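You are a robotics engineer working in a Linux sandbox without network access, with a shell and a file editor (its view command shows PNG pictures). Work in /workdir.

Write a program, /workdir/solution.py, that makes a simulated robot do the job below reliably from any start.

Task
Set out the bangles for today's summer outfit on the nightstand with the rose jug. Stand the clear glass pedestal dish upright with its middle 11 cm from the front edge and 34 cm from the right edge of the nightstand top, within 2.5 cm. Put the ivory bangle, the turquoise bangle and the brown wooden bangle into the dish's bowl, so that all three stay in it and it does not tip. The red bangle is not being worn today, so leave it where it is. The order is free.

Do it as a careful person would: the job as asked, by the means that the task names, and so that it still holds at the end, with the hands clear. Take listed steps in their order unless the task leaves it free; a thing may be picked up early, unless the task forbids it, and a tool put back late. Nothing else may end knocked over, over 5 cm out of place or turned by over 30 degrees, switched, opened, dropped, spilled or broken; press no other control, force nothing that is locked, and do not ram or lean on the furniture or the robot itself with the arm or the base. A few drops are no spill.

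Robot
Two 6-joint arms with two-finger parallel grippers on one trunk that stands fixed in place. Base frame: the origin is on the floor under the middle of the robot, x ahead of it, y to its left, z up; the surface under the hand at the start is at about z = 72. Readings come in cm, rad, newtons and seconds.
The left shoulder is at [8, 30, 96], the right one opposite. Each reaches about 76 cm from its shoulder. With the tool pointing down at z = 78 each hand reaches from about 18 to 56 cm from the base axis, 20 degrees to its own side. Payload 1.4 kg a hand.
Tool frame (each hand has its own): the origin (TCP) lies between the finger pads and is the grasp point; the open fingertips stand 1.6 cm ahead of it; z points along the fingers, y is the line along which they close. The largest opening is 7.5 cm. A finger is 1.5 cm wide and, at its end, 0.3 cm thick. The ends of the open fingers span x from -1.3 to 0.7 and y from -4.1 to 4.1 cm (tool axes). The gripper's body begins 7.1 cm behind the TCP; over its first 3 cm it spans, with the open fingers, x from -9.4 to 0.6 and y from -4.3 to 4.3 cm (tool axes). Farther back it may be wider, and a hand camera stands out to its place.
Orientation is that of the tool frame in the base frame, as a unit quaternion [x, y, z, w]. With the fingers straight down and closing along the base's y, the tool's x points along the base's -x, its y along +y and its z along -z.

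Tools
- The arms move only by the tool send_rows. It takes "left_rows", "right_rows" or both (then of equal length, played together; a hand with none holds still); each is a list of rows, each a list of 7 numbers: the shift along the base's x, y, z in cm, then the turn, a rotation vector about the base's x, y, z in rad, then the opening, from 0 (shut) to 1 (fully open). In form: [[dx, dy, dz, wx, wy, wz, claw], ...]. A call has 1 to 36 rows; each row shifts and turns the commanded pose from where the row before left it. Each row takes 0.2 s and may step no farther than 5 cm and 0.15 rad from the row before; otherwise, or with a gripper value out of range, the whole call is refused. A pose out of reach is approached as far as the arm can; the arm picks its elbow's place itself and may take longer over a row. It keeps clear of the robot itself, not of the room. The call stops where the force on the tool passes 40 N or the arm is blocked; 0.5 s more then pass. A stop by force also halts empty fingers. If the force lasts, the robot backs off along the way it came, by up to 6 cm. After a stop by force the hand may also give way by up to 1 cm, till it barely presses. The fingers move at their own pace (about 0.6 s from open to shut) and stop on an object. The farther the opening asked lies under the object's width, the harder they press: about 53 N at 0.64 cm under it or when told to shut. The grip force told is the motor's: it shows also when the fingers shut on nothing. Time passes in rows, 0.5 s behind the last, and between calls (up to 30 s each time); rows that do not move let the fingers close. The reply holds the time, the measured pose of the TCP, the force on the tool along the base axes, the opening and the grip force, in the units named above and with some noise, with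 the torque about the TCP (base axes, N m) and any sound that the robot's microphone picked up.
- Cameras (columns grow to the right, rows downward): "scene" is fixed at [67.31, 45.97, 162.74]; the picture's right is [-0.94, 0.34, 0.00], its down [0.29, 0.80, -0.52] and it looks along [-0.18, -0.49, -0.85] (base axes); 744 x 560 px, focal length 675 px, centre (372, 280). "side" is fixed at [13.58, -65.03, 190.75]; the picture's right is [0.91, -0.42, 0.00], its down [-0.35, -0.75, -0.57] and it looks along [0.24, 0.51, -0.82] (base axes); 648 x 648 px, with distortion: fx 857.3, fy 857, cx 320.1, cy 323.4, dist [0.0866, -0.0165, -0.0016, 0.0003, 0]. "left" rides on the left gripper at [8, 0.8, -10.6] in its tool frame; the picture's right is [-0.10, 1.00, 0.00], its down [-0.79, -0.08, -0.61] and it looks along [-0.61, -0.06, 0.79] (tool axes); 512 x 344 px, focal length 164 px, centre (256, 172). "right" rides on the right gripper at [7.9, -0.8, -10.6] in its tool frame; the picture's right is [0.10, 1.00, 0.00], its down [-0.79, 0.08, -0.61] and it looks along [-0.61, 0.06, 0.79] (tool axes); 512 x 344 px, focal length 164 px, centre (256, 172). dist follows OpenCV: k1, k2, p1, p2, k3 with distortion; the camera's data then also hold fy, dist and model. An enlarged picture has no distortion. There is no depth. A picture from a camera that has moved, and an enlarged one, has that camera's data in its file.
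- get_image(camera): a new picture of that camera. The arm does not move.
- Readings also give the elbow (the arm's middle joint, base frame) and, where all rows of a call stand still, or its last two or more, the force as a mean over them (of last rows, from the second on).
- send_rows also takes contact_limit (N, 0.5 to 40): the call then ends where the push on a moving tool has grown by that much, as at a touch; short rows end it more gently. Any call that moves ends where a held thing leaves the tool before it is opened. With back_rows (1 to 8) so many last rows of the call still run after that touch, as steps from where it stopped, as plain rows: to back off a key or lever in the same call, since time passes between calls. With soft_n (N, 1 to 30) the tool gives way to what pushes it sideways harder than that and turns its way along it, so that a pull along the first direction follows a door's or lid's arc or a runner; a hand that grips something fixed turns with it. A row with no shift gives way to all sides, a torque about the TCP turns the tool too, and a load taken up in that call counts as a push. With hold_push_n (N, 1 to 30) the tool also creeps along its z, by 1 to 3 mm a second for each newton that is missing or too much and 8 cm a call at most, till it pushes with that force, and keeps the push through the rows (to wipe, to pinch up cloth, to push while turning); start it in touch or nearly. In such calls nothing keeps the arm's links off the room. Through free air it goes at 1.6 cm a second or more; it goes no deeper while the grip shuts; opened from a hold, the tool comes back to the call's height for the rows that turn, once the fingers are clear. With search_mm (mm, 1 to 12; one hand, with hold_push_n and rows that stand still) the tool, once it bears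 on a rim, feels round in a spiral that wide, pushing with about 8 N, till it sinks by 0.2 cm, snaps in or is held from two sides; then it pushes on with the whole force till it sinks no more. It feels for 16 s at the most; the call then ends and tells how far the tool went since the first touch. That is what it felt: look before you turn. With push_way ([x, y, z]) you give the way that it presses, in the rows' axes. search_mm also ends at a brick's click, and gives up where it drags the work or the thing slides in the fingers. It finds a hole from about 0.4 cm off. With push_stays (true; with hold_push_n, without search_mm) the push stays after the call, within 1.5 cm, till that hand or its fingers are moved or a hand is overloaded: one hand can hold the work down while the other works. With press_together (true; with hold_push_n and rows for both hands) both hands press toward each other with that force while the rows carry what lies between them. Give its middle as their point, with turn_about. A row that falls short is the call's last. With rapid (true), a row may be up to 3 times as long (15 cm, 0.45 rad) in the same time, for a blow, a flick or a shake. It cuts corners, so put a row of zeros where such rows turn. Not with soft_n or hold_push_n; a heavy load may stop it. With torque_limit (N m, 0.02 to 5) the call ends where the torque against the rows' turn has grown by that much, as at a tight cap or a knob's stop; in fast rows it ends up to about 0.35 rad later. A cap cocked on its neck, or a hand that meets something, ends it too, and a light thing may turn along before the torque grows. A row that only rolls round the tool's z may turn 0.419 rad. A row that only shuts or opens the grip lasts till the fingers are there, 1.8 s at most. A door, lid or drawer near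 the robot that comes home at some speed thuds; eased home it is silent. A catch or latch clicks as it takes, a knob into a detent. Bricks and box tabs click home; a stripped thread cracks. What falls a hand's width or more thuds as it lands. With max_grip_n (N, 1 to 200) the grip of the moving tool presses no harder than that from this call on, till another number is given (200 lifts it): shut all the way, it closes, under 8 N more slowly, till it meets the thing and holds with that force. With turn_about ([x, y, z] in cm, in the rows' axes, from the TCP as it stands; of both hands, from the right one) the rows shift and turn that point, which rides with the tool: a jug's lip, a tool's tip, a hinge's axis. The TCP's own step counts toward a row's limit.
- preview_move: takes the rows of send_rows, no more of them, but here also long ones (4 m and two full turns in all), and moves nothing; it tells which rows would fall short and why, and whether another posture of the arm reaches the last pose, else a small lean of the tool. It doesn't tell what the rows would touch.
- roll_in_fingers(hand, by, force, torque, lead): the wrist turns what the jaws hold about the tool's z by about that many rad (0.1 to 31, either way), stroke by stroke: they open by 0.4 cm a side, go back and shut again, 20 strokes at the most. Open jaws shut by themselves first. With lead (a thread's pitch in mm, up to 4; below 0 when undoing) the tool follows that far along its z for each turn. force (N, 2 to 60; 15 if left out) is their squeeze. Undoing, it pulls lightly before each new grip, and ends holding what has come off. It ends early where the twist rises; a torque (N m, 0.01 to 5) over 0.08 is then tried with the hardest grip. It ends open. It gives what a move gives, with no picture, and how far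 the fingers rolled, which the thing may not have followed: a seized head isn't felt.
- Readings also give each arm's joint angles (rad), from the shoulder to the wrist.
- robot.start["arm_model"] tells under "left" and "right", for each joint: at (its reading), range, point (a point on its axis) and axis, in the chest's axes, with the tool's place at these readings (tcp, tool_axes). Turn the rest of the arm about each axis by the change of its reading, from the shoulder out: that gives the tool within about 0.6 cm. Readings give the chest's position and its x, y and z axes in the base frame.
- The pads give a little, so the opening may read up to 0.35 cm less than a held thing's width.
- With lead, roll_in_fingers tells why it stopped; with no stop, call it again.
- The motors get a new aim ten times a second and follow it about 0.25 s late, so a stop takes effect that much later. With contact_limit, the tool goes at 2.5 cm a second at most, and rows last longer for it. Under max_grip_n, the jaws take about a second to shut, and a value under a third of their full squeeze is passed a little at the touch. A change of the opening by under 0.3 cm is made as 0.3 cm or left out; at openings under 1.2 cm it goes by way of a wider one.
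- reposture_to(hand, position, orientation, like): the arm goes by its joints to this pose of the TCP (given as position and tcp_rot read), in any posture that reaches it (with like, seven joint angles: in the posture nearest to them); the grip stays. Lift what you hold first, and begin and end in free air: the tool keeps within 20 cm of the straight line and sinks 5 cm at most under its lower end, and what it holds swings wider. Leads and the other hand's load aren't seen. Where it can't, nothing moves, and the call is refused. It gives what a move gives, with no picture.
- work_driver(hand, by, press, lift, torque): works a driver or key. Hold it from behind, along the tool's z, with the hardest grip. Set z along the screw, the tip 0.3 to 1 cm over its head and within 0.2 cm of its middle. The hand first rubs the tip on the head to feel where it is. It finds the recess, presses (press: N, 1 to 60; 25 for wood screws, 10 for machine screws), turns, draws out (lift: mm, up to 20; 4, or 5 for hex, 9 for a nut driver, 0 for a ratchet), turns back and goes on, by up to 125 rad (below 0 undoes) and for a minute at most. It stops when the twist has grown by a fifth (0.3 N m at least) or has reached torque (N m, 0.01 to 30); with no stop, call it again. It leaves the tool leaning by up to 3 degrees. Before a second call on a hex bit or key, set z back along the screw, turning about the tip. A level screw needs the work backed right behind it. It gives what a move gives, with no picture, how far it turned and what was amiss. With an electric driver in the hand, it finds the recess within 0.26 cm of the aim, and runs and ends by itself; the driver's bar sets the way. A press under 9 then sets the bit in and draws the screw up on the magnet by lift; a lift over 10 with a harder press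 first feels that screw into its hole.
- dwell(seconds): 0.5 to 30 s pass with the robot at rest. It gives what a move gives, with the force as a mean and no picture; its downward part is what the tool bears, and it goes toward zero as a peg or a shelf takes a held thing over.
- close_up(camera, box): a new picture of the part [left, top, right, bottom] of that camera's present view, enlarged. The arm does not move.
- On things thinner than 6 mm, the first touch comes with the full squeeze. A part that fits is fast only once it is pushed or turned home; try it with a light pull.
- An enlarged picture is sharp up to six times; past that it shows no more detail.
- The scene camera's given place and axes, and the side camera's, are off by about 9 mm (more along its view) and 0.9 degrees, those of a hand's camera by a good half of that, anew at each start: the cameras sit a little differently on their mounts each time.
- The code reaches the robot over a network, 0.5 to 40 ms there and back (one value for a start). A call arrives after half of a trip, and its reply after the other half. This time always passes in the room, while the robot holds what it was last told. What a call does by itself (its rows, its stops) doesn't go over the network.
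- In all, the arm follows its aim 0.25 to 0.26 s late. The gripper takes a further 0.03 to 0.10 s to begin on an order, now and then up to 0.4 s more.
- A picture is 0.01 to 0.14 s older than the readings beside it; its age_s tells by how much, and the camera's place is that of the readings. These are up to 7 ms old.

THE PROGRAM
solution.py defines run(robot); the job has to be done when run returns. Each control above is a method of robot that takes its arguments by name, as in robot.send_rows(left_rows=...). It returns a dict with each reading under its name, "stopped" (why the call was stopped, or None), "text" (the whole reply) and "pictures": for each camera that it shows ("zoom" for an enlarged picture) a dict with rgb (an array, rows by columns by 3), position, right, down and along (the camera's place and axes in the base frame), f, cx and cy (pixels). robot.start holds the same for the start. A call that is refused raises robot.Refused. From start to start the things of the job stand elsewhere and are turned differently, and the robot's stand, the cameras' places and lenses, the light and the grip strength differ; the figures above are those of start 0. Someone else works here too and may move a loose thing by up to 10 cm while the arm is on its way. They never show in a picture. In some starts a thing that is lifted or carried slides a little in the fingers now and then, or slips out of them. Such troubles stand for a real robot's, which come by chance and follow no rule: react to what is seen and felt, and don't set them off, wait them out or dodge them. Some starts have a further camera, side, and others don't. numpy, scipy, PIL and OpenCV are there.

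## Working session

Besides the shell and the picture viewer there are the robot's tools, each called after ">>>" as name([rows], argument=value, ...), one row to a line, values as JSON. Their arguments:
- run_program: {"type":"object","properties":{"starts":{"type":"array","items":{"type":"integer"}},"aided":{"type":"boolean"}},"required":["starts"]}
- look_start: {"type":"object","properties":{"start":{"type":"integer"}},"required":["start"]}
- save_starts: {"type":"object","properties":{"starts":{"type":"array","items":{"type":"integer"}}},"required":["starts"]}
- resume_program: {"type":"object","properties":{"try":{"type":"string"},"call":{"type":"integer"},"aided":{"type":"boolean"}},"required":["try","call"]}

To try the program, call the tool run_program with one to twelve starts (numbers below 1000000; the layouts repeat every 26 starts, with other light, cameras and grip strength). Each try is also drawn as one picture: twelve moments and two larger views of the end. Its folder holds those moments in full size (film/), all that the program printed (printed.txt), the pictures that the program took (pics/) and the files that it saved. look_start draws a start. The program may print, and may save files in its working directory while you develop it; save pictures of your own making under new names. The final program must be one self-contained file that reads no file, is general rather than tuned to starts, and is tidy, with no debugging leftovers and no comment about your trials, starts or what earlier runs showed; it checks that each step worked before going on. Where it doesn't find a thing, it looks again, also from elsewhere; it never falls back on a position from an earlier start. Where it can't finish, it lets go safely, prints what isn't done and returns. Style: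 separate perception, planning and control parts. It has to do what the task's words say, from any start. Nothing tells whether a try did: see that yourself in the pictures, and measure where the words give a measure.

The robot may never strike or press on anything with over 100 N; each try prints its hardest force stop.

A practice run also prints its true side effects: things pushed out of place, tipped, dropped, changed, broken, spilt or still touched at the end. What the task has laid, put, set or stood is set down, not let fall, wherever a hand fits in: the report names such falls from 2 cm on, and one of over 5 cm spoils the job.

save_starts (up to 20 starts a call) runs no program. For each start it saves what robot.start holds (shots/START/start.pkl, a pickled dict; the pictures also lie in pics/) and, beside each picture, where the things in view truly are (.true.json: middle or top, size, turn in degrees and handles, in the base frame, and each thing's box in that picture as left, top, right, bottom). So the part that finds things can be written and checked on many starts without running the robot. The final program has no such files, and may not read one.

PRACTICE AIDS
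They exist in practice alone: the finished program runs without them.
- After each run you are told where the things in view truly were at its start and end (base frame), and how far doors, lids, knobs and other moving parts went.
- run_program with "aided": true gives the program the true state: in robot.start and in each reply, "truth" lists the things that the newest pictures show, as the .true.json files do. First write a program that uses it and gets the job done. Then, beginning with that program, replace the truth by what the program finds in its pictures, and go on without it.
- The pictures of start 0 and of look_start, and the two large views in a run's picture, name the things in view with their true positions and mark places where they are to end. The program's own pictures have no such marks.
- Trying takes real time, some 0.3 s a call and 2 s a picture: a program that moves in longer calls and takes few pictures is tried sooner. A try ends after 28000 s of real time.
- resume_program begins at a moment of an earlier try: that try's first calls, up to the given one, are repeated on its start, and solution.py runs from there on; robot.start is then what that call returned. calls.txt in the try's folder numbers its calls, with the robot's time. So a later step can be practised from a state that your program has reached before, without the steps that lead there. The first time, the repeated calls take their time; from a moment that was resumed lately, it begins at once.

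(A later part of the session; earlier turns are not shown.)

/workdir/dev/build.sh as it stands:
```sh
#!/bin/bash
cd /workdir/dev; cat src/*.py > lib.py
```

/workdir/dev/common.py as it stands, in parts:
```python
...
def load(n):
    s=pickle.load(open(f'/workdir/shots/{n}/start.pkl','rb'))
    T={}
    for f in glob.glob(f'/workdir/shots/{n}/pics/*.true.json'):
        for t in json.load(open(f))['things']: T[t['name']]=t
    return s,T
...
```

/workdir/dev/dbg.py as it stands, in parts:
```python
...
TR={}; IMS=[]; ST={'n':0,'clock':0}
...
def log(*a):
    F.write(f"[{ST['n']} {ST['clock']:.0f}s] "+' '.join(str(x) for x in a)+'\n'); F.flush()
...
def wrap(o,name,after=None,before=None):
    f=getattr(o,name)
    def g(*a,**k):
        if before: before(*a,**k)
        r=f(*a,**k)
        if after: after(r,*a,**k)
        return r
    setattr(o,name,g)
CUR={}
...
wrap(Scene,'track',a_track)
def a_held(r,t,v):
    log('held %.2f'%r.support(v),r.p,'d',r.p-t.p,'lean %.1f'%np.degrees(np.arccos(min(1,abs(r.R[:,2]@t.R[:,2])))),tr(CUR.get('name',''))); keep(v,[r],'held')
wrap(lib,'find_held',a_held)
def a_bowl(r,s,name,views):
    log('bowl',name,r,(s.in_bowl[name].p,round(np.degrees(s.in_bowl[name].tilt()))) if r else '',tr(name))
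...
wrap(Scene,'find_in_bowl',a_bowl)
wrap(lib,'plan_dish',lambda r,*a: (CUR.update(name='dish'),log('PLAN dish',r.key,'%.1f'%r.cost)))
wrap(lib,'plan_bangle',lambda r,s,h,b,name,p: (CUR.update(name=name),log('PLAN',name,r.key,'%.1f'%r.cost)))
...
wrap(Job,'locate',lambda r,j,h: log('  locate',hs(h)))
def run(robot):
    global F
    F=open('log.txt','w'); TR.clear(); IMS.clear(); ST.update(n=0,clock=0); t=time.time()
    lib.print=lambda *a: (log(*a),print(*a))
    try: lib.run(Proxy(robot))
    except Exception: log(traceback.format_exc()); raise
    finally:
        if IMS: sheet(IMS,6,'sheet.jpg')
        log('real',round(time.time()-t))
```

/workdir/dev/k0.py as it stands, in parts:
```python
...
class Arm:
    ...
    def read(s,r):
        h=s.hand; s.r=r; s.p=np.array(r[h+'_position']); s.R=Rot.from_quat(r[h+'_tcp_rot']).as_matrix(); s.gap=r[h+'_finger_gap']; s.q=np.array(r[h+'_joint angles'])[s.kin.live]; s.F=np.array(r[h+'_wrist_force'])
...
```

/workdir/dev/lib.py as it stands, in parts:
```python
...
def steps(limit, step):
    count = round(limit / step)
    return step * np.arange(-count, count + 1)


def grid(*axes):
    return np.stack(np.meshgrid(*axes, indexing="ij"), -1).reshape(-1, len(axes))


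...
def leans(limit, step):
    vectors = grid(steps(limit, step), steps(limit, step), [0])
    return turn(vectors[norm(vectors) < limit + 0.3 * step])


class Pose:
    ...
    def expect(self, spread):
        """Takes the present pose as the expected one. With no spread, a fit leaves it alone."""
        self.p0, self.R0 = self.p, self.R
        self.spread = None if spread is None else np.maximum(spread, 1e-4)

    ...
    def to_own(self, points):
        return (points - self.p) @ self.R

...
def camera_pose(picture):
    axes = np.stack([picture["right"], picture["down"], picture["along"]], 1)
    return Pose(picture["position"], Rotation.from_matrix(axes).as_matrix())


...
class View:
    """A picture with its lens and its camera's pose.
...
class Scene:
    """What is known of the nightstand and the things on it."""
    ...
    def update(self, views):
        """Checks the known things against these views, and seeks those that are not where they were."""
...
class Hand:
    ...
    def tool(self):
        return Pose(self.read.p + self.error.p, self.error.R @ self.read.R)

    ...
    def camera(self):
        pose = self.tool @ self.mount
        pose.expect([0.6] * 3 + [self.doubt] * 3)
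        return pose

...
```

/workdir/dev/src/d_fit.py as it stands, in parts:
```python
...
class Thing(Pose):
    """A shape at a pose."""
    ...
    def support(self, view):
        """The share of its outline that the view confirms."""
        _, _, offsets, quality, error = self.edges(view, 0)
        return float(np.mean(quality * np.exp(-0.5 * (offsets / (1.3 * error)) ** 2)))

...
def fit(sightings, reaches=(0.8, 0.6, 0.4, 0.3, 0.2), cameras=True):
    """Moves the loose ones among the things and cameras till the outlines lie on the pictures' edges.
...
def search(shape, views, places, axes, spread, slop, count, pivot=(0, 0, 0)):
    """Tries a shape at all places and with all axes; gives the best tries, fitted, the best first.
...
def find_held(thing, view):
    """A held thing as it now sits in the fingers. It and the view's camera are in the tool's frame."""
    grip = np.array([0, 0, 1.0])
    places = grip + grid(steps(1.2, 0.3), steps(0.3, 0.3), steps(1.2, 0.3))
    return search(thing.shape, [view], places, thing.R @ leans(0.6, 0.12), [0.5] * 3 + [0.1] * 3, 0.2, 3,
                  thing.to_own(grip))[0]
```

```bash
cd /workdir/dev && python - <<'E'
p='src/d_fit.py'; s=open(p).read()
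old=s[s.index("    grip = np.array([0, 0, 1.0])"):]
new='''    grip = np.array([0, 0, 1.0])
    places = grip + grid(steps(1.2, 0.3), steps(0.3, 0.3), steps(1.2, 0.3))
    slid = search(thing.shape, [view], places, thing.R @ leans(0.6, 0.12), [0.5] * 3 + [0.1] * 3, 0.2, 3,
                  thing.to_own(grip))[0]
    same = Thing(thing.shape, thing.p, thing.R, [0.1] * 3 + [0.03] * 3)
    fit([(same, view)], (0.3, 0.2, 0.2))
    return slid if slid.support(view) > same.support(view) + 0.12 else same


'''
s=s.replace(old,new); open(p,'w').write(s)
p='dbg.py'; s=open(p).read()
s=s.replace("""def a_held(r,t,v):
""","""HELD=[]
def a_held(r,t,v):
    HELD.append(dict(n=ST['n'],name=CUR.get('name'),p=t.p,R=t.R,rp=r.p,rR=r.R,mp=v.camera.p,mR=v.camera.R,pic=dict(rgb=cv2.imencode('.jpg',v.rgb.astype(np.uint8),[1,95])[1],f=v.f[0],cx=v.centre[0]+.5,cy=v.centre[1]+.5),truth=dict(TR),tool=(CUR['hand'].tool.p,CUR['hand'].tool.R),gap=CUR['hand'].gap))
""")
s=s.replace("def run(robot):","wrap(Job,'look_at_load',None,lambda j,h: CUR.update(hand=h))\ndef run(robot):")
s=s.replace("IMS.clear();","IMS.clear(); HELD.clear();").replace("        log('real'","        pickle.dump(HELD,open('held.pkl','wb'))\n        log('real'")
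s=s.replace("r.key,'%.1f'","*r.key,'%.1f'")
open(p,'w').write(s)
E
./build.sh && python -c "import lib, dbg" && echo ok
```

```text
ok
```

>>> run_program(starts=[1,2,3,4,5,6,7,8], aided=true)

```text
start 1: the program ran to its end; ended at 273 s after 289 calls; force stops 0; side effects: none; picture: runs/012_start1/film.png
truly, at the start (base frame, cm): glass pedestal dish middle [68.0, -11.5, 78.4], turned -90.0 degrees; right nightstand top top [45.0, -5.5, 72.0], turned -90.0 degrees; ivory bangle middle [43.0, -22.0, 72.5], turned -90.0 degrees; glass compote top [68.0, -11.5, 80.9], turned -90.0 degrees; turquoise bangle middle [41.8, 3.1, 72.5], turned 92.0 degrees; wooden bangle middle [44.2, 27.0, 72.5], turned 63.0 degrees; red bangle middle [42.0, -33.0, 72.6], turned -90.0 degrees; dried petal ball middle [64.5, -30.5, 84.8], turned -90.0 degrees; lace doily middle [60.5, -30.5, 72.0], its own corners [[55.0, -20.2, 72.1], [50.2, -36.0, 72.1], [70.8, -36.0, 72.1], [70.9, -25.0, 72.1]], 100% lying open; rose jug middle [65.1, -32.1, 79.0], turned -70.0 degrees; right bedside lamp middle [62.8, 15.9, 89.4], turned -90.0 degrees; white octagonal photo frame middle [61.6, -1.6, 81.5], turned -93.0 degrees; right lamp switch middle [69.2, 11.4, 77.1], turned to 12.0 degrees (shut -12.0, open 12.0); right felt-lined drawer middle [53.3, -5.5, 64.1], slid to 0.0 (shut 0.0, open 27.0); right pull-out tray middle [57.8, -5.5, 58.3], slid to 0.0 (shut 0.0, open 26.0)
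truly, at the end (base frame, cm): glass pedestal dish middle [47.8, -7.8, 78.4], turned -73.0 degrees; right nightstand top top [45.0, -5.5, 72.0], turned -90.0 degrees; ivory bangle middle [48.0, -8.3, 83.1], turned -118.0 degrees; glass compote top [47.8, -7.8, 80.9], turned -73.0 degrees; turquoise bangle middle [47.8, -7.7, 83.9], turned 80.0 degrees; wooden bangle middle [47.4, -7.4, 84.8], turned 31.0 degrees; red bangle middle [42.0, -33.0, 72.6], turned -90.0 degrees; right bedside lamp middle [62.8, 15.9, 89.4], turned -90.0 degrees; dried petal ball middle [64.5, -30.5, 84.8], turned -90.0 degrees; white octagonal photo frame middle [61.6, -1.6, 81.5], turned -93.0 degrees; rose jug middle [65.1, -32.1, 79.0], turned -70.0 degrees; lace doily middle [60.5, -30.5, 72.0], its own corners [[55.0, -20.2, 72.1], [50.2, -36.0, 72.1], [70.8, -36.0, 72.1], [70.9, -25.0, 72.1]], 100% lying open; right lamp switch middle [69.2, 11.4, 77.1], turned to 12.0 degrees (shut -12.0, open 12.0); right felt-lined drawer middle [53.3, -5.5, 64.1], slid to 0.0 (shut 0.0, open 27.0)
truly, parts that move: right lamp switch turns from -12 (shut) to 12 (open) degrees: 12 at the start, 12 to 12 on the way, 12 at the end; right felt-lined drawer slides from 0 (shut) to 270 (open) mm: 0 at the start, 0 to 0 on the way, 0 at the end; right pull-out tray slides from 0 (shut) to 260 (open) mm: 0 at the start, 0 to 0 on the way, 0 at the end; upper right bedside drawer slides from 0 (shut) to 300 (open) mm: 0 at the start, 0 to 0 on the way, 0 at the end
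Trouble: the dish is not where it was
Done.

start 2: the program ran to its end; ended at 251 s after 272 calls; force stops 0; side effects: none; picture: runs/012_start2/film.png
truly, at the start (base frame, cm): glass pedestal dish middle [68.0, -6.5, 78.4], turned -90.0 degrees; right nightstand top top [45.0, -0.5, 72.0], turned -90.0 degrees; ivory bangle middle [40.7, -16.9, 72.5], turned -110.0 degrees; glass compote top [68.0, -6.5, 80.9], turned -90.0 degrees; turquoise bangle middle [46.7, 8.7, 72.5], turned -53.0 degrees; wooden bangle middle [42.7, 21.6, 72.5], turned 89.0 degrees; red bangle middle [42.0, -28.0, 72.6], turned -90.0 degrees; dried petal ball middle [64.5, -25.5, 84.8], turned -90.0 degrees; right bedside lamp middle [62.8, 20.9, 89.4], turned -90.0 degrees; lace doily middle [60.5, -25.5, 72.0], its own corners [[55.0, -15.2, 72.1], [50.2, -31.0, 72.1], [70.8, -31.0, 72.1], [70.9, -20.0, 72.1]], 100% lying open; rose jug middle [65.1, -27.1, 79.0], turned -70.0 degrees; white octagonal photo frame middle [61.6, 3.4, 81.5], turned -93.0 degrees; right felt-lined drawer middle [53.3, -0.5, 64.1], slid to 0.0 (shut 0.0, open 27.0)
truly, at the end (base frame, cm): glass pedestal dish middle [47.6, -3.0, 78.4], turned -74.0 degrees; right nightstand top top [45.0, -0.5, 72.0], turned -90.0 degrees; ivory bangle middle [47.8, -3.1, 83.1], turned -118.0 degrees; glass compote top [47.6, -3.0, 80.9], turned -74.0 degrees; turquoise bangle middle [47.3, -2.9, 84.0], turned -85.0 degrees; wooden bangle middle [47.3, -2.6, 85.0], turned 65.0 degrees; red bangle middle [42.0, -28.0, 72.6], turned -90.0 degrees; dried petal ball middle [64.5, -25.5, 84.8], turned -90.0 degrees; right bedside lamp middle [62.8, 20.9, 89.4], turned -90.0 degrees;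 white octagonal photo frame middle [61.6, 3.4, 81.5], turned -93.0 degrees; rose jug middle [65.1, -27.1, 79.0], turned -70.0 degrees; lace doily middle [60.5, -25.5, 72.0], its own corners [[55.0, -15.2, 72.1], [50.2, -31.0, 72.1], [70.8, -31.0, 72.1], [70.9, -20.0, 72.1]], 100% lying open
truly, parts that move: right felt-lined drawer slides from 0 (shut) to 270 (open) mm: 0 at the start, 0 to 0 on the way, 0 at the end; right pull-out tray slides from 0 (shut) to 260 (open) mm: 0 at the start, 0 to 0 on the way, 0 at the end; upper right bedside drawer slides from 0 (shut) to 300 (open) mm: 0 at the start, 0 to 0 on the way, 0 at the end
Done.

start 3: the program ran to its end; ended at 338 s after 356 calls; force stops 0; side effects: none; picture: runs/012_start3/film.png
truly, at the start (base frame, cm): glass pedestal dish middle [68.0, -6.5, 78.4], turned -90.0 degrees; right nightstand top top [45.0, -0.5, 72.0], turned -90.0 degrees; ivory bangle middle [42.7, -15.8, 72.5], turned -48.0 degrees; glass compote top [68.0, -6.5, 80.9], turned -90.0 degrees; turquoise bangle middle [39.3, 9.5, 72.5], turned 91.0 degrees; wooden bangle middle [42.5, 19.4, 72.5], turned -96.0 degrees; red bangle middle [42.0, -28.0, 72.6], turned -90.0 degrees; dried petal ball middle [64.5, -25.5, 84.8], turned -90.0 degrees; right bedside lamp middle [62.8, 20.9, 89.4], turned -90.0 degrees; lace doily middle [60.5, -25.5, 72.0], its own corners [[55.0, -15.2, 72.1], [50.2, -31.0, 72.1], [70.8, -31.0, 72.1], [70.9, -20.0, 72.1]], 100% lying open; rose jug middle [65.1, -27.1, 79.0], turned -70.0 degrees; white octagonal photo frame middle [61.6, 3.4, 81.5], turned -93.0 degrees; right lamp switch middle [69.2, 16.4, 77.1], turned to 12.0 degrees (shut -12.0, open 12.0);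 right felt-lined drawer middle [53.3, -0.5, 64.1], slid to 0.0 (shut 0.0, open 27.0)
truly, at the end (base frame, cm): glass pedestal dish middle [47.6, -3.1, 78.4], turned -78.0 degrees; right nightstand top top [45.0, -0.5, 72.0], turned -90.0 degrees; ivory bangle middle [47.4, -2.9, 83.1], turned -61.0 degrees; glass compote top [47.6, -3.1, 80.9], turned -78.0 degrees; turquoise bangle middle [47.5, -3.0, 84.1], turned 56.0 degrees; wooden bangle middle [47.6, -3.3, 85.0], turned -118.0 degrees; red bangle middle [42.0, -28.0, 72.6], turned -90.0 degrees; dried petal ball middle [64.5, -25.5, 84.8], turned -90.0 degrees; right bedside lamp middle [62.8, 20.9, 89.4], turned -90.0 degrees; white octagonal photo frame middle [61.6, 3.4, 81.5], turned -93.0 degrees; rose jug middle [65.1, -27.1, 79.0], turned -70.0 degrees; lace doily middle [60.5, -25.5, 72.0], its own corners [[55.0, -15.2, 72.1], [50.2, -31.0, 72.1], [70.8, -31.0, 72.1], [70.9, -20.0, 72.1]], 100% lying open; right lamp switch middle [69.2, 16.4, 77.1], turned to 12.0 degrees (shut -12.0, open 12.0)
truly, parts that move: right lamp switch turns from -12 (shut) to 12 (open) degrees: 12 at the start, 12 to 12 on the way, 12 at the end; right felt-lined drawer slides from 0 (shut) to 270 (open) mm: 0 at the start, 0 to 0 on the way, 0 at the end; right pull-out tray slides from 0 (shut) to 260 (open) mm: 0 at the start, 0 to 0 on the way, 0 at the end; upper right bedside drawer slides from 0 (shut) to 300 (open) mm: 0 at the start, 0 to 0 on the way, 0 at the end
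Trouble: the dish is not where it was
Trouble: the right hand does not get to its place
Done.

start 4: the program did not end by itself; ended at 20 s after 25 calls; force stops 0; side effects: none; picture: runs/012_start4/film.png
truly, at the start (base frame, cm): glass pedestal dish middle [63.0, -11.5, 78.4], turned -90.0 degrees; right nightstand top top [40.0, -5.5, 72.0], turned -90.0 degrees; ivory bangle middle [37.3, -20.0, 72.5], turned -14.0 degrees; glass compote top [63.0, -11.5, 80.9], turned -90.0 degrees; turquoise bangle middle [35.3, 8.4, 72.5], turned 145.0 degrees; wooden bangle middle [42.0, 25.1, 72.5], turned 49.0 degrees; red bangle middle [37.0, -33.0, 72.6], turned -90.0 degrees; dried petal ball middle [59.5, -30.5, 84.8], turned -90.0 degrees; rose jug middle [60.1, -32.1, 79.0], turned -70.0 degrees; lace doily middle [55.5, -30.5, 72.0], its own corners [[50.0, -20.2, 72.1], [45.2, -36.0, 72.1], [65.8, -36.0, 72.1], [65.9, -25.0, 72.1]], 100% lying open; right bedside lamp middle [57.8, 15.9, 89.4], turned -90.0 degrees; right lamp switch middle [64.2, 11.4, 77.1], turned to 12.0 degrees (shut -12.0, open 12.0); white octagonal photo frame middle [56.6, -1.6, 81.5], turned -93.0 degrees; right felt-lined drawer middle [48.3, -5.5, 64.1], slid to 0.0 (shut 0.0, open 27.0)
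truly, at the end (base frame, cm): glass pedestal dish middle [63.0, -11.5, 78.4], turned -90.0 degrees; right nightstand top top [40.0, -5.5, 72.0], turned -90.0 degrees; ivory bangle middle [37.3, -20.0, 72.5], turned -14.0 degrees; glass compote top [63.0, -11.5, 80.9], turned -90.0 degrees; turquoise bangle middle [35.3, 8.4, 72.5], turned 145.0 degrees; wooden bangle middle [42.0, 25.1, 72.5], turned 49.0 degrees; red bangle middle [37.0, -33.0, 72.6], turned -90.0 degrees; dried petal ball middle [59.5, -30.5, 84.8], turned -90.0 degrees; right bedside lamp middle [57.8, 15.9, 89.4], turned -90.0 degrees; rose jug middle [60.1, -32.1, 79.0], turned -70.0 degrees; white octagonal photo frame middle [56.6, -1.6, 81.5], turned -93.0 degrees; lace doily middle [55.5, -30.5, 72.0], its own corners [[50.0, -20.2, 72.1], [45.2, -36.0, 72.1], [65.8, -36.0, 72.1], [65.9, -25.0, 72.1]], 100% lying open; right lamp switch middle [64.2, 11.4, 77.1], turned to 12.0 degrees (shut -12.0, open 12.0); right felt-lined drawer middle [48.3, -5.5, 64.1], slid to 0.0 (shut 0.0, open 27.0)
truly, parts that move: right lamp switch turns from -12 (shut) to 12 (open) degrees: 12 at the start, 12 to 12 on the way, 12 at the end; right felt-lined drawer slides from 0 (shut) to 270 (open) mm: 0 at the start, 0 to 0 on the way, 0 at the end

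start 5: the program did not end by itself; ended at 20 s after 25 calls; force stops 0; side effects: none; picture: runs/012_start5/film.png
truly, at the start (base frame, cm): glass pedestal dish middle [68.0, -11.5, 78.4], turned -90.0 degrees; right nightstand top top [45.0, -5.5, 72.0], turned -90.0 degrees; ivory bangle middle [41.6, -20.0, 72.5], turned 176.0 degrees; glass compote top [68.0, -11.5, 80.9], turned -90.0 degrees; turquoise bangle middle [46.4, 5.3, 72.5], turned -3.0 degrees; wooden bangle middle [45.2, 18.8, 72.5], turned -163.0 degrees; red bangle middle [42.0, -33.0, 72.6], turned -90.0 degrees; dried petal ball middle [64.5, -30.5, 84.8], turned -90.0 degrees; lace doily middle [60.5, -30.5, 72.0], its own corners [[55.0, -20.2, 72.1], [50.2, -36.0, 72.1], [70.8, -36.0, 72.1], [70.9, -25.0, 72.1]], 100% lying open; rose jug middle [65.1, -32.1, 79.0], turned -70.0 degrees; right bedside lamp middle [62.8, 15.9, 89.4], turned -90.0 degrees; white octagonal photo frame middle [61.6, -1.6, 81.5], turned -93.0 degrees; right lamp switch middle [69.2, 11.4, 77.1], turned to 12.0 degrees (shut -12.0, open 12.0); right felt-lined drawer middle [53.3, -5.5, 64.1], slid to 0.0 (shut 0.0, open 27.0); right pull-out tray middle [57.8, -5.5, 58.3], slid to 0.0 (shut 0.0, open 26.0)
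truly, at the end (base frame, cm): glass pedestal dish middle [68.0, -11.5, 78.4], turned -90.0 degrees; right nightstand top top [45.0, -5.5, 72.0], turned -90.0 degrees; ivory bangle middle [41.6, -20.0, 72.5], turned 176.0 degrees; glass compote top [68.0, -11.5, 80.9], turned -90.0 degrees; turquoise bangle middle [46.4, 5.3, 72.5], turned -3.0 degrees; wooden bangle middle [45.2, 18.8, 72.5], turned -163.0 degrees; red bangle middle [42.0, -33.0, 72.6], turned -90.0 degrees; dried petal ball middle [64.5, -30.5, 84.8], turned -90.0 degrees; right bedside lamp middle [62.8, 15.9, 89.4], turned -90.0 degrees; white octagonal photo frame middle [61.6, -1.6, 81.5], turned -93.0 degrees; rose jug middle [65.1, -32.1, 79.0], turned -70.0 degrees; lace doily middle [60.5, -30.5, 72.0], its own corners [[55.0, -20.2, 72.1], [50.2, -36.0, 72.1], [70.8, -36.0, 72.1], [70.9, -25.0, 72.1]], 100% lying open; right lamp switch middle [69.2, 11.4, 77.1], turned to 12.0 degrees (shut -12.0, open 12.0); right felt-lined drawer middle [53.3, -5.5, 64.1], slid to 0.0 (shut 0.0, open 27.0)
truly, parts that move: right lamp switch turns from -12 (shut) to 12 (open) degrees: 12 at the start, 12 to 12 on the way, 12 at the end; right felt-lined drawer slides from 0 (shut) to 270 (open) mm: 0 at the start, 0 to 0 on the way, 0 at the end; right pull-out tray slides from 0 (shut) to 260 (open) mm: 0 at the start, 0 to 0 on the way, 0 at the end

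start 6: the program ran to its end; ended at 444 s after 413 calls; force stops 0; side effects: none; picture: runs/012_start6/film.png
truly, at the start (base frame, cm): glass pedestal dish middle [68.0, -11.5, 78.4], turned -90.0 degrees; right nightstand top top [45.0, -5.5, 72.0], turned -90.0 degrees; ivory bangle middle [43.0, -22.0, 72.5], turned -90.0 degrees; turquoise bangle middle [42.5, 6.1, 72.5], turned -6.0 degrees; wooden bangle middle [43.2, 16.8, 72.5], turned -174.0 degrees; red bangle middle [42.0, -33.0, 72.6], turned -90.0 degrees; dried petal ball middle [64.5, -30.5, 84.8], turned -90.0 degrees; lace doily middle [60.5, -30.5, 72.0], its own corners [[55.0, -20.2, 72.1], [50.2, -36.0, 72.1], [70.8, -36.0, 72.1], [70.9, -25.0, 72.1]], 100% lying open; rose jug middle [65.1, -32.1, 79.0], turned -70.0 degrees; right bedside lamp middle [62.8, 15.9, 89.4], turned -90.0 degrees; white octagonal photo frame middle [61.6, -1.6, 81.5], turned -93.0 degrees; right felt-lined drawer middle [53.3, -5.5, 64.1], slid to 0.0 (shut 0.0, open 27.0); right pull-out tray middle [57.8, -5.5, 58.3], slid to 0.0 (shut 0.0, open 26.0)
truly, at the end (base frame, cm): glass pedestal dish middle [47.8, -8.5, 78.4], turned -75.0 degrees; right nightstand top top [45.0, -5.5, 72.0], turned -90.0 degrees; ivory bangle middle [47.7, -8.4, 83.1], turned -124.0 degrees; glass compote top [47.8, -8.5, 80.9], turned -75.0 degrees; turquoise bangle middle [42.5, 6.1, 72.5], turned -6.0 degrees; wooden bangle middle [43.2, 16.8, 72.5], turned -174.0 degrees; red bangle middle [42.0, -33.0, 72.6], turned -90.0 degrees; right bedside lamp middle [62.8, 15.9, 89.4], turned -90.0 degrees; dried petal ball middle [64.5, -30.5, 84.8], turned -90.0 degrees; white octagonal photo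 frame middle [61.6, -1.6, 81.5], turned -93.0 degrees; rose jug middle [65.1, -32.1, 79.0], turned -70.0 degrees; lace doily middle [60.5, -30.5, 72.0], its own corners [[55.0, -20.2, 72.1], [50.2, -36.0, 72.1], [70.8, -36.0, 72.1], [70.9, -25.0, 72.1]], 100% lying open; right felt-lined drawer middle [53.3, -5.5, 64.1], slid to 0.0 (shut 0.0, open 27.0)
truly, parts that move: right felt-lined drawer slides from 0 (shut) to 270 (open) mm: 0 at the start, 0 to 0 on the way, 0 at the end; right pull-out tray slides from 0 (shut) to 260 (open) mm: 0 at the start, 0 to 0 on the way, 0 at the end; upper right bedside drawer slides from 0 (shut) to 300 (open) mm: 0 at the start, 0 to 0 on the way, 0 at the end
Trouble: the ivory bangle is not where it was
Trouble: the ivory bangle is not where it was
Trouble: the ivory bangle is not where it was
Trouble: the ivory bangle is not where it was
Trouble: the ivory bangle is not where it was
Trouble: the ivory bangle is not where it was
Trouble: the ivory bangle is not where it was
Trouble: the ivory bangle is not where it was
Trouble: the ivory bangle is not where it was
Trouble: the ivory bangle is not where it was
Trouble: the ivory bangle is not where it was
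Trouble: the ivory bangle is not where it was
Trouble: the ivory bangle is not where it was
Trouble: the ivory bangle is not where it was
Not done: the ivory bangle is not in the bowl; the turquoise bangle is not in the bowl; the wooden bangle is not in the bowl

start 7: the program did not end by itself; ended at 20 s after 25 calls; force stops 0; side effects: none; picture: runs/012_start7/film.png
truly, at the start (base frame, cm): glass pedestal dish middle [68.0, -11.5, 78.4], turned -90.0 degrees; right nightstand top top [45.0, -5.5, 72.0], turned -90.0 degrees; ivory bangle middle [40.5, -20.7, 72.5], turned 131.0 degrees; glass compote top [68.0, -11.5, 80.9], turned -90.0 degrees; turquoise bangle middle [40.8, 4.1, 72.5], turned -176.0 degrees; wooden bangle middle [43.1, 20.0, 72.5], turned 57.0 degrees; red bangle middle [42.0, -33.0, 72.6], turned -90.0 degrees; dried petal ball middle [64.5, -30.5, 84.8], turned -90.0 degrees; lace doily middle [60.5, -30.5, 72.0], its own corners [[55.0, -20.2, 72.1], [50.2, -36.0, 72.1], [70.8, -36.0, 72.1], [70.9, -25.0, 72.1]], 100% lying open; rose jug middle [65.1, -32.1, 79.0], turned -70.0 degrees; right bedside lamp middle [62.8, 15.9, 89.4], turned -90.0 degrees; white octagonal photo frame middle [61.6, -1.6, 81.5], turned -93.0 degrees; right lamp switch middle [69.2, 11.4, 77.1], turned to 12.0 degrees (shut -12.0, open 12.0); right felt-lined drawer middle [53.3, -5.5, 64.1], slid to 0.0 (shut 0.0, open 27.0); right pull-out tray middle [57.8, -5.5, 58.3], slid to 0.0 (shut 0.0, open 26.0)
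truly, at the end (base frame, cm): glass pedestal dish middle [68.0, -11.5, 78.4], turned -90.0 degrees; right nightstand top top [45.0, -5.5, 72.0], turned -90.0 degrees; ivory bangle middle [40.5, -20.7, 72.5], turned 131.0 degrees; glass compote top [68.0, -11.5, 80.9], turned -90.0 degrees; turquoise bangle middle [40.8, 4.1, 72.5], turned -176.0 degrees; wooden bangle middle [43.1, 20.0, 72.5], turned 57.0 degrees; red bangle middle [42.0, -33.0, 72.6], turned -90.0 degrees; dried petal ball middle [64.5, -30.5, 84.8], turned -90.0 degrees; right bedside lamp middle [62.8, 15.9, 89.4], turned -90.0 degrees; white octagonal photo frame middle [61.6, -1.6, 81.5], turned -93.0 degrees; rose jug middle [65.1, -32.1, 79.0], turned -70.0 degrees; lace doily middle [60.5, -30.5, 72.0], its own corners [[55.0, -20.2, 72.1], [50.2, -36.0, 72.1], [70.8, -36.0, 72.1], [70.9, -25.0, 72.1]], 100% lying open; right lamp switch middle [69.2, 11.4, 77.1], turned to 12.0 degrees (shut -12.0, open 12.0); right felt-lined drawer middle [53.3, -5.5, 64.1], slid to 0.0 (shut 0.0, open 27.0)
truly, parts that move: right lamp switch turns from -12 (shut) to 12 (open) degrees: 12 at the start, 12 to 12 on the way, 12 at the end; right felt-lined drawer slides from 0 (shut) to 270 (open) mm: 0 at the start, 0 to 0 on the way, 0 at the end; right pull-out tray slides from 0 (shut) to 260 (open) mm: 0 at the start, 0 to 0 on the way, 0 at the end

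start 8: the program ran to its end; ended at 243 s after 259 calls; force stops 0; side effects: none; picture: runs/012_start8/film.png
truly, at the start (base frame, cm): glass pedestal dish middle [63.0, -6.5, 78.4], turned -90.0 degrees; right nightstand top top [40.0, -0.5, 72.0], turned -90.0 degrees; ivory bangle middle [38.0, -17.0, 72.5], turned -90.0 degrees; glass compote top [63.0, -6.5, 80.9], turned -90.0 degrees; turquoise bangle middle [42.6, 8.1, 72.5], turned 89.0 degrees; wooden bangle middle [33.9, 28.0, 72.5], turned 96.0 degrees; red bangle middle [37.0, -28.0, 72.6], turned -90.0 degrees; dried petal ball middle [59.5, -25.5, 84.8], turned -90.0 degrees; rose jug middle [60.1, -27.1, 79.0], turned -70.0 degrees; lace doily middle [55.5, -25.5, 72.0], its own corners [[50.0, -15.2, 72.1], [45.2, -31.0, 72.1], [65.8, -31.0, 72.1], [65.9, -20.0, 72.1]], 100% lying open; right bedside lamp middle [57.8, 20.9, 89.4], turned -90.0 degrees; white octagonal photo frame middle [56.6, 3.4, 81.5], turned -93.0 degrees; right felt-lined drawer middle [48.3, -0.5, 64.1], slid to 0.0 (shut 0.0, open 27.0); right pull-out tray middle [52.8, -0.5, 58.3], slid to 0.0 (shut 0.0, open 26.0)
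truly, at the end (base frame, cm): glass pedestal dish middle [41.8, -2.8, 78.4], turned -68.0 degrees; right nightstand top top [40.0, -0.5, 72.0], turned -90.0 degrees; ivory bangle middle [41.8, -2.8, 83.1], turned -102.0 degrees; glass compote top [41.8, -2.8, 80.9], turned -68.0 degrees; turquoise bangle middle [41.6, -3.0, 84.1], turned 33.0 degrees; wooden bangle middle [41.7, -2.7, 85.1], turned 60.0 degrees; red bangle middle [37.0, -28.0, 72.6], turned -90.0 degrees; dried petal ball middle [59.5, -25.5, 84.8], turned -90.0 degrees; right bedside lamp middle [57.8, 20.9, 89.4], turned -90.0 degrees; white octagonal photo frame middle [56.5, 3.4, 81.5], turned -94.0 degrees; rose jug middle [60.1, -27.1, 79.0], turned -70.0 degrees; lace doily middle [55.5, -25.5, 72.0], its own corners [[50.0, -15.2, 72.1], [45.2, -31.0, 72.1], [65.8, -31.0, 72.1], [65.9, -20.0, 72.1]], 100% lying open; right lamp switch middle [64.2, 16.4, 77.1], turned to 12.0 degrees (shut -12.0, open 12.0); right felt-lined drawer middle [48.3, -0.5, 64.1], slid to 0.0 (shut 0.0, open 27.0)
truly, parts that move: right felt-lined drawer slides from 0 (shut) to 270 (open) mm: 0 at the start, 0 to 0 on the way, 0 at the end; right pull-out tray slides from 0 (shut) to 260 (open) mm: 0 at the start, 0 to 0 on the way, 0 at the end; right lamp switch turns from -12 (shut) to 12 (open) degrees: 12 at the start, 12 to 12 on the way, 12 at the end; upper right bedside drawer slides from 0 (shut) to 300 (open) mm: 0 at the start, 0 to 0 on the way, 0 at the end
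Done.
```

```bash
cd /workdir; for s in 4 5 7; do echo == $s; ls runs/012_start$s; cat runs/012_start$s/log.txt | cut -c1-250; cat runs/012_start$s/printed.txt | tail -5; tail -2 runs/012_start$s/calls.txt | cut -c1-200; done; free -m; cat /sys/fs/cgroup/memory.max /sys/fs/cgroup/memory.events 2>/dev/null; grep real runs/012_*/log.txt
```

```text
== 4
calls.txt
film
film.png
log.txt
pics
printed.txt
solution.py
[8 6s] mount [-0.43 -0.28  0.52] 0.7
[17 15s] mount [-0.71 -0.19  1.33] 0.63
24 19.5 s get_image
25 19.5 s get_image
== 5
calls.txt
film
film.png
log.txt
pics
printed.txt
solution.py
[8 6s] mount [-0.08  0.41 -0.55] 0.68
[17 15s] mount [ 0.31 -0.54 -0.15] 0.68
24 19.6 s get_image
25 19.6 s get_image
== 7
calls.txt
film
film.png
log.txt
pics
printed.txt
solution.py
[8 6s] mount [0.02 0.3  0.13] 0.7
[17 15s] mount [-0.27  0.22 -0.46] 0.67
24 19.8 s get_image
25 19.9 s get_image
               total        used        free      shared  buff/cache   available
Mem:            3984         219        3864          13          50        3765
Swap:              0           0           0
runs/012_start1/log.txt:[289 271s] real 431
runs/012_start2/log.txt:[272 251s] real 405
runs/012_start3/log.txt:[356 338s] real 500
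runs/012_start6/log.txt:[413 444s] real 576
runs/012_start8/log.txt:[259 242s] real 398
```

```bash
cd /workdir && grep -v "  way\|  locate" runs/012_start6/log.txt | cut -c1-250 | sed -n 1,52p
```

```text
[8 7s] mount [0.06 0.08 0.44] 0.7
[17 15s] mount [ 0.38 -0.09  0.32] 0.62
[25 20s] update 9 views; turqu[42.5  5.8]0.89 red b[ 41.9 -33.3]0.93 woode[43.3 16.5]0.88 night[ 36. -43.]0.75 photo[57.  -1.6]0.80 jug[ 64.4 -30.9]0.57 lamp[62.7 15.7]0.50 dish[ 67.9 -11.8]0.61 bowl [] missing ['ivory bangle'] dish_err 21.09
[29 20s] bowl ivory bangle False  TRUE [43.0, -22.0, 72.5] 0
[35 52s] update 11 views; turqu[42.6  5.8]0.91 red b[ 41.9 -33.3]0.94 woode[43.3 16.6]0.88 ivory[ 43.  -22.3]0.94 night[ 36. -43.]0.75 photo[57.  -1.6]0.82 jug[ 64.4 -30.9]0.57 lamp[62.7 15.7]0.54 dish[ 67.9 -11.8]0.61 bowl [] missing [] dish_err 21.
[35 52s] PLAN dish right 0.6 0.6 1.0 3.3
[43 64s] track dish True [ 67.93 -11.88  72.04] 0.61 cam [ 0.19 -0.1  -0.29] [ 1.  -0.8  0.3] TRUE [68.0, -11.5, 78.4] 0
[47 67s] track dish True [ 67.86 -11.87  72.05] 0.58 cam [ 0.01 -0.13 -0.02] [0.1 0.1 0. ] TRUE [68.0, -11.5, 78.4] 0
[51 69s] track dish True [ 67.85 -11.87  72.05] 0.55 cam [-0.07  0.11  0.01] [-0.2  0.1  0.2] TRUE [68.0, -11.5, 78.4] 0
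[62 80s] held 0.59 [ 6.41 -1.76 10.98] d [ 0.04  0.35 -0.07] lean 4.0 TRUE [67.7, -11.6, 79.9] 4
[62 80s] pinched tool [ 63.99 -15.08  85.41] err [ 0.06 -0.26 -0.64] [ 1.1  1.6 -2.7] gap 0.41 TRUE [67.7, -11.6, 79.9] 4
[66 85s] held 0.59 [ 6.42 -1.75 10.93] d [ 0.01  0.02 -0.04] lean 0.8 TRUE [61.8, -17.1, 79.8] 1
[71 90s] held 0.65 [ 6.42 -1.77 10.91] d [ 0.   -0.02 -0.02] lean 0.2 TRUE [53.6, -17.1, 80.1] 0
[75 94s] held 0.65 [ 6.42 -1.76 10.9 ] d [-0.    0.   -0.01] lean 0.2 TRUE [47.1, -8.9, 79.3] 2
[82 100s] lower 0.59 tool [ 44.83 -12.72  84.02] err [ 0.3  -0.71 -0.59] [ 0.8  2.2 -2.9] gap 0.41 off [0.34 0.11 0.59] TRUE [47.6, -8.5, 78.5] 2
[82 100s] before let go [47.64 -8.84 72.18] tilt 1.3 TRUE [47.6, -8.5, 78.5] 2
[84 102s] let go tool [ 45.25 -12.47  84.44] err [ 0.3  -0.71 -0.59] [ 0.8  2.2 -2.9] gap 3.63 TRUE [47.8, -8.5, 78.4] 0 TRUE [47.8, -8.5, 78.4] 0
[94 110s] update 4 views; turqu[42.5  5.8]0.90 red b[ 41.9 -33.3]0.91 woode[43.4 16.6]0.77 ivory[ 43.  -22.3]0.93 night[ 36. -43.]0.71 photo[57.  -1.6]0.73 jug[ 64.4 -30.9]0.53 lamp[62.7 15.7]0.53 dish[47.8 -8.8]0.58 bowl [] missing [] dish_err 0.82
[94 110s] PLAN ivory bangle right 0.42 0.8 -1.0 13.3
[104 121s] track ivory bangle True [ 42.96 -22.32  72.68] 0.84 cam [-0.16 -0.02  0.35] [-1.1  1.   0.3] TRUE [43.0, -22.0, 72.5] 0
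[108 124s] track ivory bangle True [ 42.94 -22.32  72.68] 0.83 cam [-0.01 -0.02  0.08] [-0.2 -0.   0.1] TRUE [43.0, -22.0, 72.5] 0
[117 131s] lower 0.03 tool [ 45.56 -24.51  73.83] err [-0.34 -0.37 -0.1 ] [-1.2  3.7 -2.9] gap 3.63 off [0.07 0.03 0.03] TRUE [43.0, -22.0, 72.5] 0
[122 136s] held 0.65 [-0.07  3.36  1.36] d [-0.47 -0.18  0.26] lean 0.3 TRUE [43.4, -22.0, 74.8] 1
[122 136s] pinched tool [ 45.78 -24.36  76.27] err [-0.34 -0.37 -0.1 ] [-1.2  3.7 -2.9] gap 1.0 TRUE [43.4, -22.0, 74.8] 1
[125 139s] track dish True [47.8  -8.88 72.01] 0.63 cam [ 0.07 -0.18 -0.54] [ 1.2 -1.  -0.5] TRUE [47.8, -8.5, 78.4] 0
[126 139s] held 0.57 [-0.08  3.36  1.37] d [-0.01 -0.01  0.01] lean 0.5 TRUE [46.3, -19.7, 87.4] 1
[130 143s] track dish True [47.74 -8.82 72.03] 0.74 cam [ 0.03 -0.12 -0.05] [-0.5 -0.2 -0.2] TRUE [47.8, -8.5, 78.4] 0
[131 143s] held 0.56 [-0.08  3.38  1.37] d [-0.    0.02 -0.  ] lean 0.2 TRUE [48.0, -8.9, 87.8] 1
[135 146s] track dish True [47.77 -8.83 72.05] 0.66 cam [-0.   -0.    0.06] [-0.2 -0.1  0. ] TRUE [47.8, -8.5, 78.4] 0
[136 146s] held 0.60 [-0.07  3.37  1.38] d [ 0.01 -0.01  0.01] lean 0.4 TRUE [47.7, -8.7, 85.9] 1
[137 148s] before let go [47.61 -8.52 84.48] tilt 0.2 TRUE [47.5, -8.3, 84.4] 0
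[139 149s] let go tool [ 48.63 -11.77  85.71] err [-0.02 -0.72 -0.34] [-0.6  2.4 -3.6] gap 1.78 TRUE [47.7, -8.4, 83.1] 4 TRUE [47.8, -8.5, 78.4] 0
[143 152s] track dish True [47.72 -8.85 72.06] 0.78 cam [-0.03  0.   -0.16] [0.2 0.1 0. ] TRUE [47.8, -8.5, 78.4] 0
[143 152s] bowl ivory bangle True (array([-0.18,  0.01, 11.22]), 4) TRUE [47.7, -8.4, 83.1] 4
[143 152s]    support [0.68]
[153 160s] update 4 views; ivory[53.   4.6]0.38 woode[43.3 16.6]0.79 red b[ 41.9 -33.3]0.87 turqu[42.5  5.8]0.90 night[ 36. -43.]0.70 photo[57.  -1.6]0.73 jug[ 64.4 -30.9]0.53 lamp[62.7 15.7]0.53 dish[47.8 -8.8]0.56 bowl [] missing [] dish_err 0.81
[153 160s] PLAN ivory bangle right 0.66 0.0 1.0 26.2
[160 170s] track ivory bangle False [53.02  4.65 72.55] 0.03 cam [ 0.08 -0.42 -0.45] [-0.5 -0.1  0.1] TRUE [47.7, -8.4, 83.1] 4
[160 170s] Trouble: the ivory bangle is not where it was
[172 181s] update 4 views; ivory[53.   4.8]0.42 woode[43.3 16.5]0.82 red b[ 41.9 -33.3]0.88 turqu[42.6  5.8]0.89 night[ 36. -43.]0.70 photo[57.  -1.6]0.73 jug[ 64.4 -30.9]0.53 lamp[62.7 15.7]0.54 dish[47.8 -8.8]0.57 bowl [] missing [] dish_err 0.81
[172 181s] PLAN ivory bangle right 0.66 0.0 1.0 26.3
[178 190s] track ivory bangle False [53.04  4.75 72.55] 0.03 cam [ 0.1  -0.43 -0.43] [-0.4 -0.1  0.3] TRUE [47.7, -8.4, 83.1] 4
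[178 190s] Trouble: the ivory bangle is not where it was
[190 201s] update 4 views; ivory[53.   4.7]0.42 woode[43.3 16.5]0.80 red b[ 41.9 -33.3]0.88 turqu[42.5  5.8]0.90 night[ 36. -43.]0.70 photo[57.  -1.6]0.73 jug[ 64.4 -30.9]0.53 lamp[62.7 15.7]0.54 dish[47.8 -8.8]0.57 bowl [] missing [] dish_err 0.81
[190 201s] PLAN ivory bangle right 0.66 0.0 1.0 26.3
[196 209s] track ivory bangle False [53.03  4.75 72.55] 0.03 cam [ 0.2  -0.63 -0.44] [-0.5 -0.1 -0.2] TRUE [47.7, -8.4, 83.1] 4
[196 209s] Trouble: the ivory bangle is not where it was
[209 221s] update 4 views; ivory[53.   4.8]0.43 woode[43.3 16.6]0.80 red b[ 41.9 -33.3]0.88 turqu[42.5  5.8]0.90 night[ 36. -43.]0.69 photo[57.  -1.6]0.73 jug[ 64.4 -30.9]0.54 lamp[62.7 15.7]0.54 dish[47.8 -8.8]0.57 bowl [] missing [] dish_err 0.81
[209 221s] PLAN ivory bangle right 0.66 0.0 1.0 26.2
[215 230s] track ivory bangle False [53.02  4.78 72.55] 0.03 cam [ 0.11 -0.32 -0.4 ] [-0.5 -0.1  0.2] TRUE [47.7, -8.4, 83.1] 4
[215 230s] Trouble: the ivory bangle is not where it was
[227 241s] update 4 views; ivory[53.   4.8]0.41 woode[43.3 16.5]0.83 red b[ 41.9 -33.3]0.88 turqu[42.5  5.8]0.89 night[ 36. -43.]0.69 photo[57.  -1.6]0.73 jug[ 64.4 -30.9]0.54 lamp[62.7 15.7]0.54 dish[47.8 -8.8]0.58 bowl [] missing [] dish_err 0.81
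```

```bash
cd /workdir && df -h . | tail -1; du -sh runs/012_start1; for s in 1 3; do echo == $s; grep -v "  way\|  locate" runs/012_start$s/log.txt | cut -c1-230 | awk '/Trouble/{print prev2; print prev; print; c=3; next} c>0{print; c--} {prev2=prev; prev=$0}'; done; cd dev; cat > mem.py <<'E'
import resource,time,lib,pickle
from lib import *
from common import *
s,T=load(4)
vs=[]
for k in range(2):
  for n,p in s['pictures'].items():
    c=camera_pose(p); c.expect([.6]*3+[.01 if n in('scene','side') else .05]*3); vs.append(View(p,c))
t=time.time(); S=Scene(); S.update(vs); print(time.time()-t,resource.getrusage(0).ru_maxrss/1e3,[len(v._maps) for v in vs])
E
python mem.py
```

```text
/dev/vda        252G  3.8G   78G   5% /
35M	runs/012_start1
== 1
[272 261s] let go tool [48.9  -4.4  85.93] err [-0.93 -0.53  0.51] [-3.2 -1.   1.3] gap 1.76 TRUE [47.4, -7.4, 84.8] 16 TRUE [47.8, -7.8, 78.4] 0
[275 263s] track dish False [47.49 -7.91 71.91] 0.26 cam [-0.32  0.52 -0.04] [-1.9 -0.7 -1.3] TRUE [47.8, -7.8, 78.4] 0
[275 263s] Trouble: the dish is not where it was
[285 271s] update 4 views; red b[ 41.7 -33. ]0.77 night[ 35.6 -42.4]0.78 photo[56.7 -1.4]0.64 jug[ 64.1 -30.6]0.51 lamp[62.6 15.7]0.58 dish[47.6 -7.9]0.72 bowl ['ivory bangle', 'turquoise bangle'] missing ['wooden bangle'] dish_er
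[289 271s] bowl wooden bangle True (array([-0.4 ,  0.39, 12.82]), 17) TRUE [47.4, -7.4, 84.8] 16
[289 271s]    support [0.65, 0.76, 0.67, 0.62]
== 3
[34 52s] track dish True [67.72 -6.61 71.93] 0.49 cam [ 0.02 -0.56 -0.39] [ 0.8 -0.6  1.2] TRUE [68.0, -6.5, 78.4] 0
[44 60s] track dish False [67.72 -6.61 71.93] 0.07 cam [-0.25 -0.01 -0.19] [ 0.1 -0.8  0.2] TRUE [67.1, -3.7, 78.4] 0
[44 60s] Trouble: the dish is not where it was
[55 69s] update 4 views; ivory[ 42.5 -15.9]0.92 red b[ 41.8 -28.1]0.81 turqu[39.   9.3]0.83 woode[42.3 19.2]0.78 night[ 35.7 -37.6]0.70 photo[56.7  3.5]0.70 jug[ 64.2 -25.6]0.50 lamp[62.5 20.6]0.55 dish[66.8 -3.8]0.65 bowl [] miss
[55 69s] PLAN dish right 0.8 0.6 1.0 4.1
[62 78s] track dish True [66.61 -3.87 71.94] 0.61 cam [ 0.02 -0.63  0.05] [0.6 0.6 1.3] TRUE [67.1, -3.7, 78.4] 0
[212 211s] held 0.66 [ 0.02 -3.34  1.18] d [0.03 0.17 0.08] lean 0.0 TRUE [39.0, 9.5, 75.0] 0
[212 211s] pinched tool [36.11 11.12 76.32] err [ 0.01 -1.06 -0.58] [-1.1  1.6 -2.3] gap 1.0 TRUE [39.0, 9.5, 75.0] 0
[213 213s] Trouble: the right hand does not get to its place
[233 232s] lower 0.54 tool [44.98 11.35 73.7 ] err [ 0.01 -1.06 -0.58] [-1.1  1.6 -2.3] gap 1.0 off [-0.1  -0.16  0.54] TRUE [47.6, 9.6, 72.5] 0
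[233 232s] before let go [47.6   9.27 72.56] tilt 0.3 TRUE [47.6, 9.6, 72.5] 0
[235 233s] let go tool [45.18 11.67 73.77] err [ 0.01 -1.06 -0.58] [-1.1  1.6 -2.3] gap 3.59 TRUE [47.6, 9.6, 72.5] 0 TRUE [47.6, -3.1, 78.4] 0
16.40134906768799 675.432 [3, 3, 3, 3, 3, 3, 3, 3]
```

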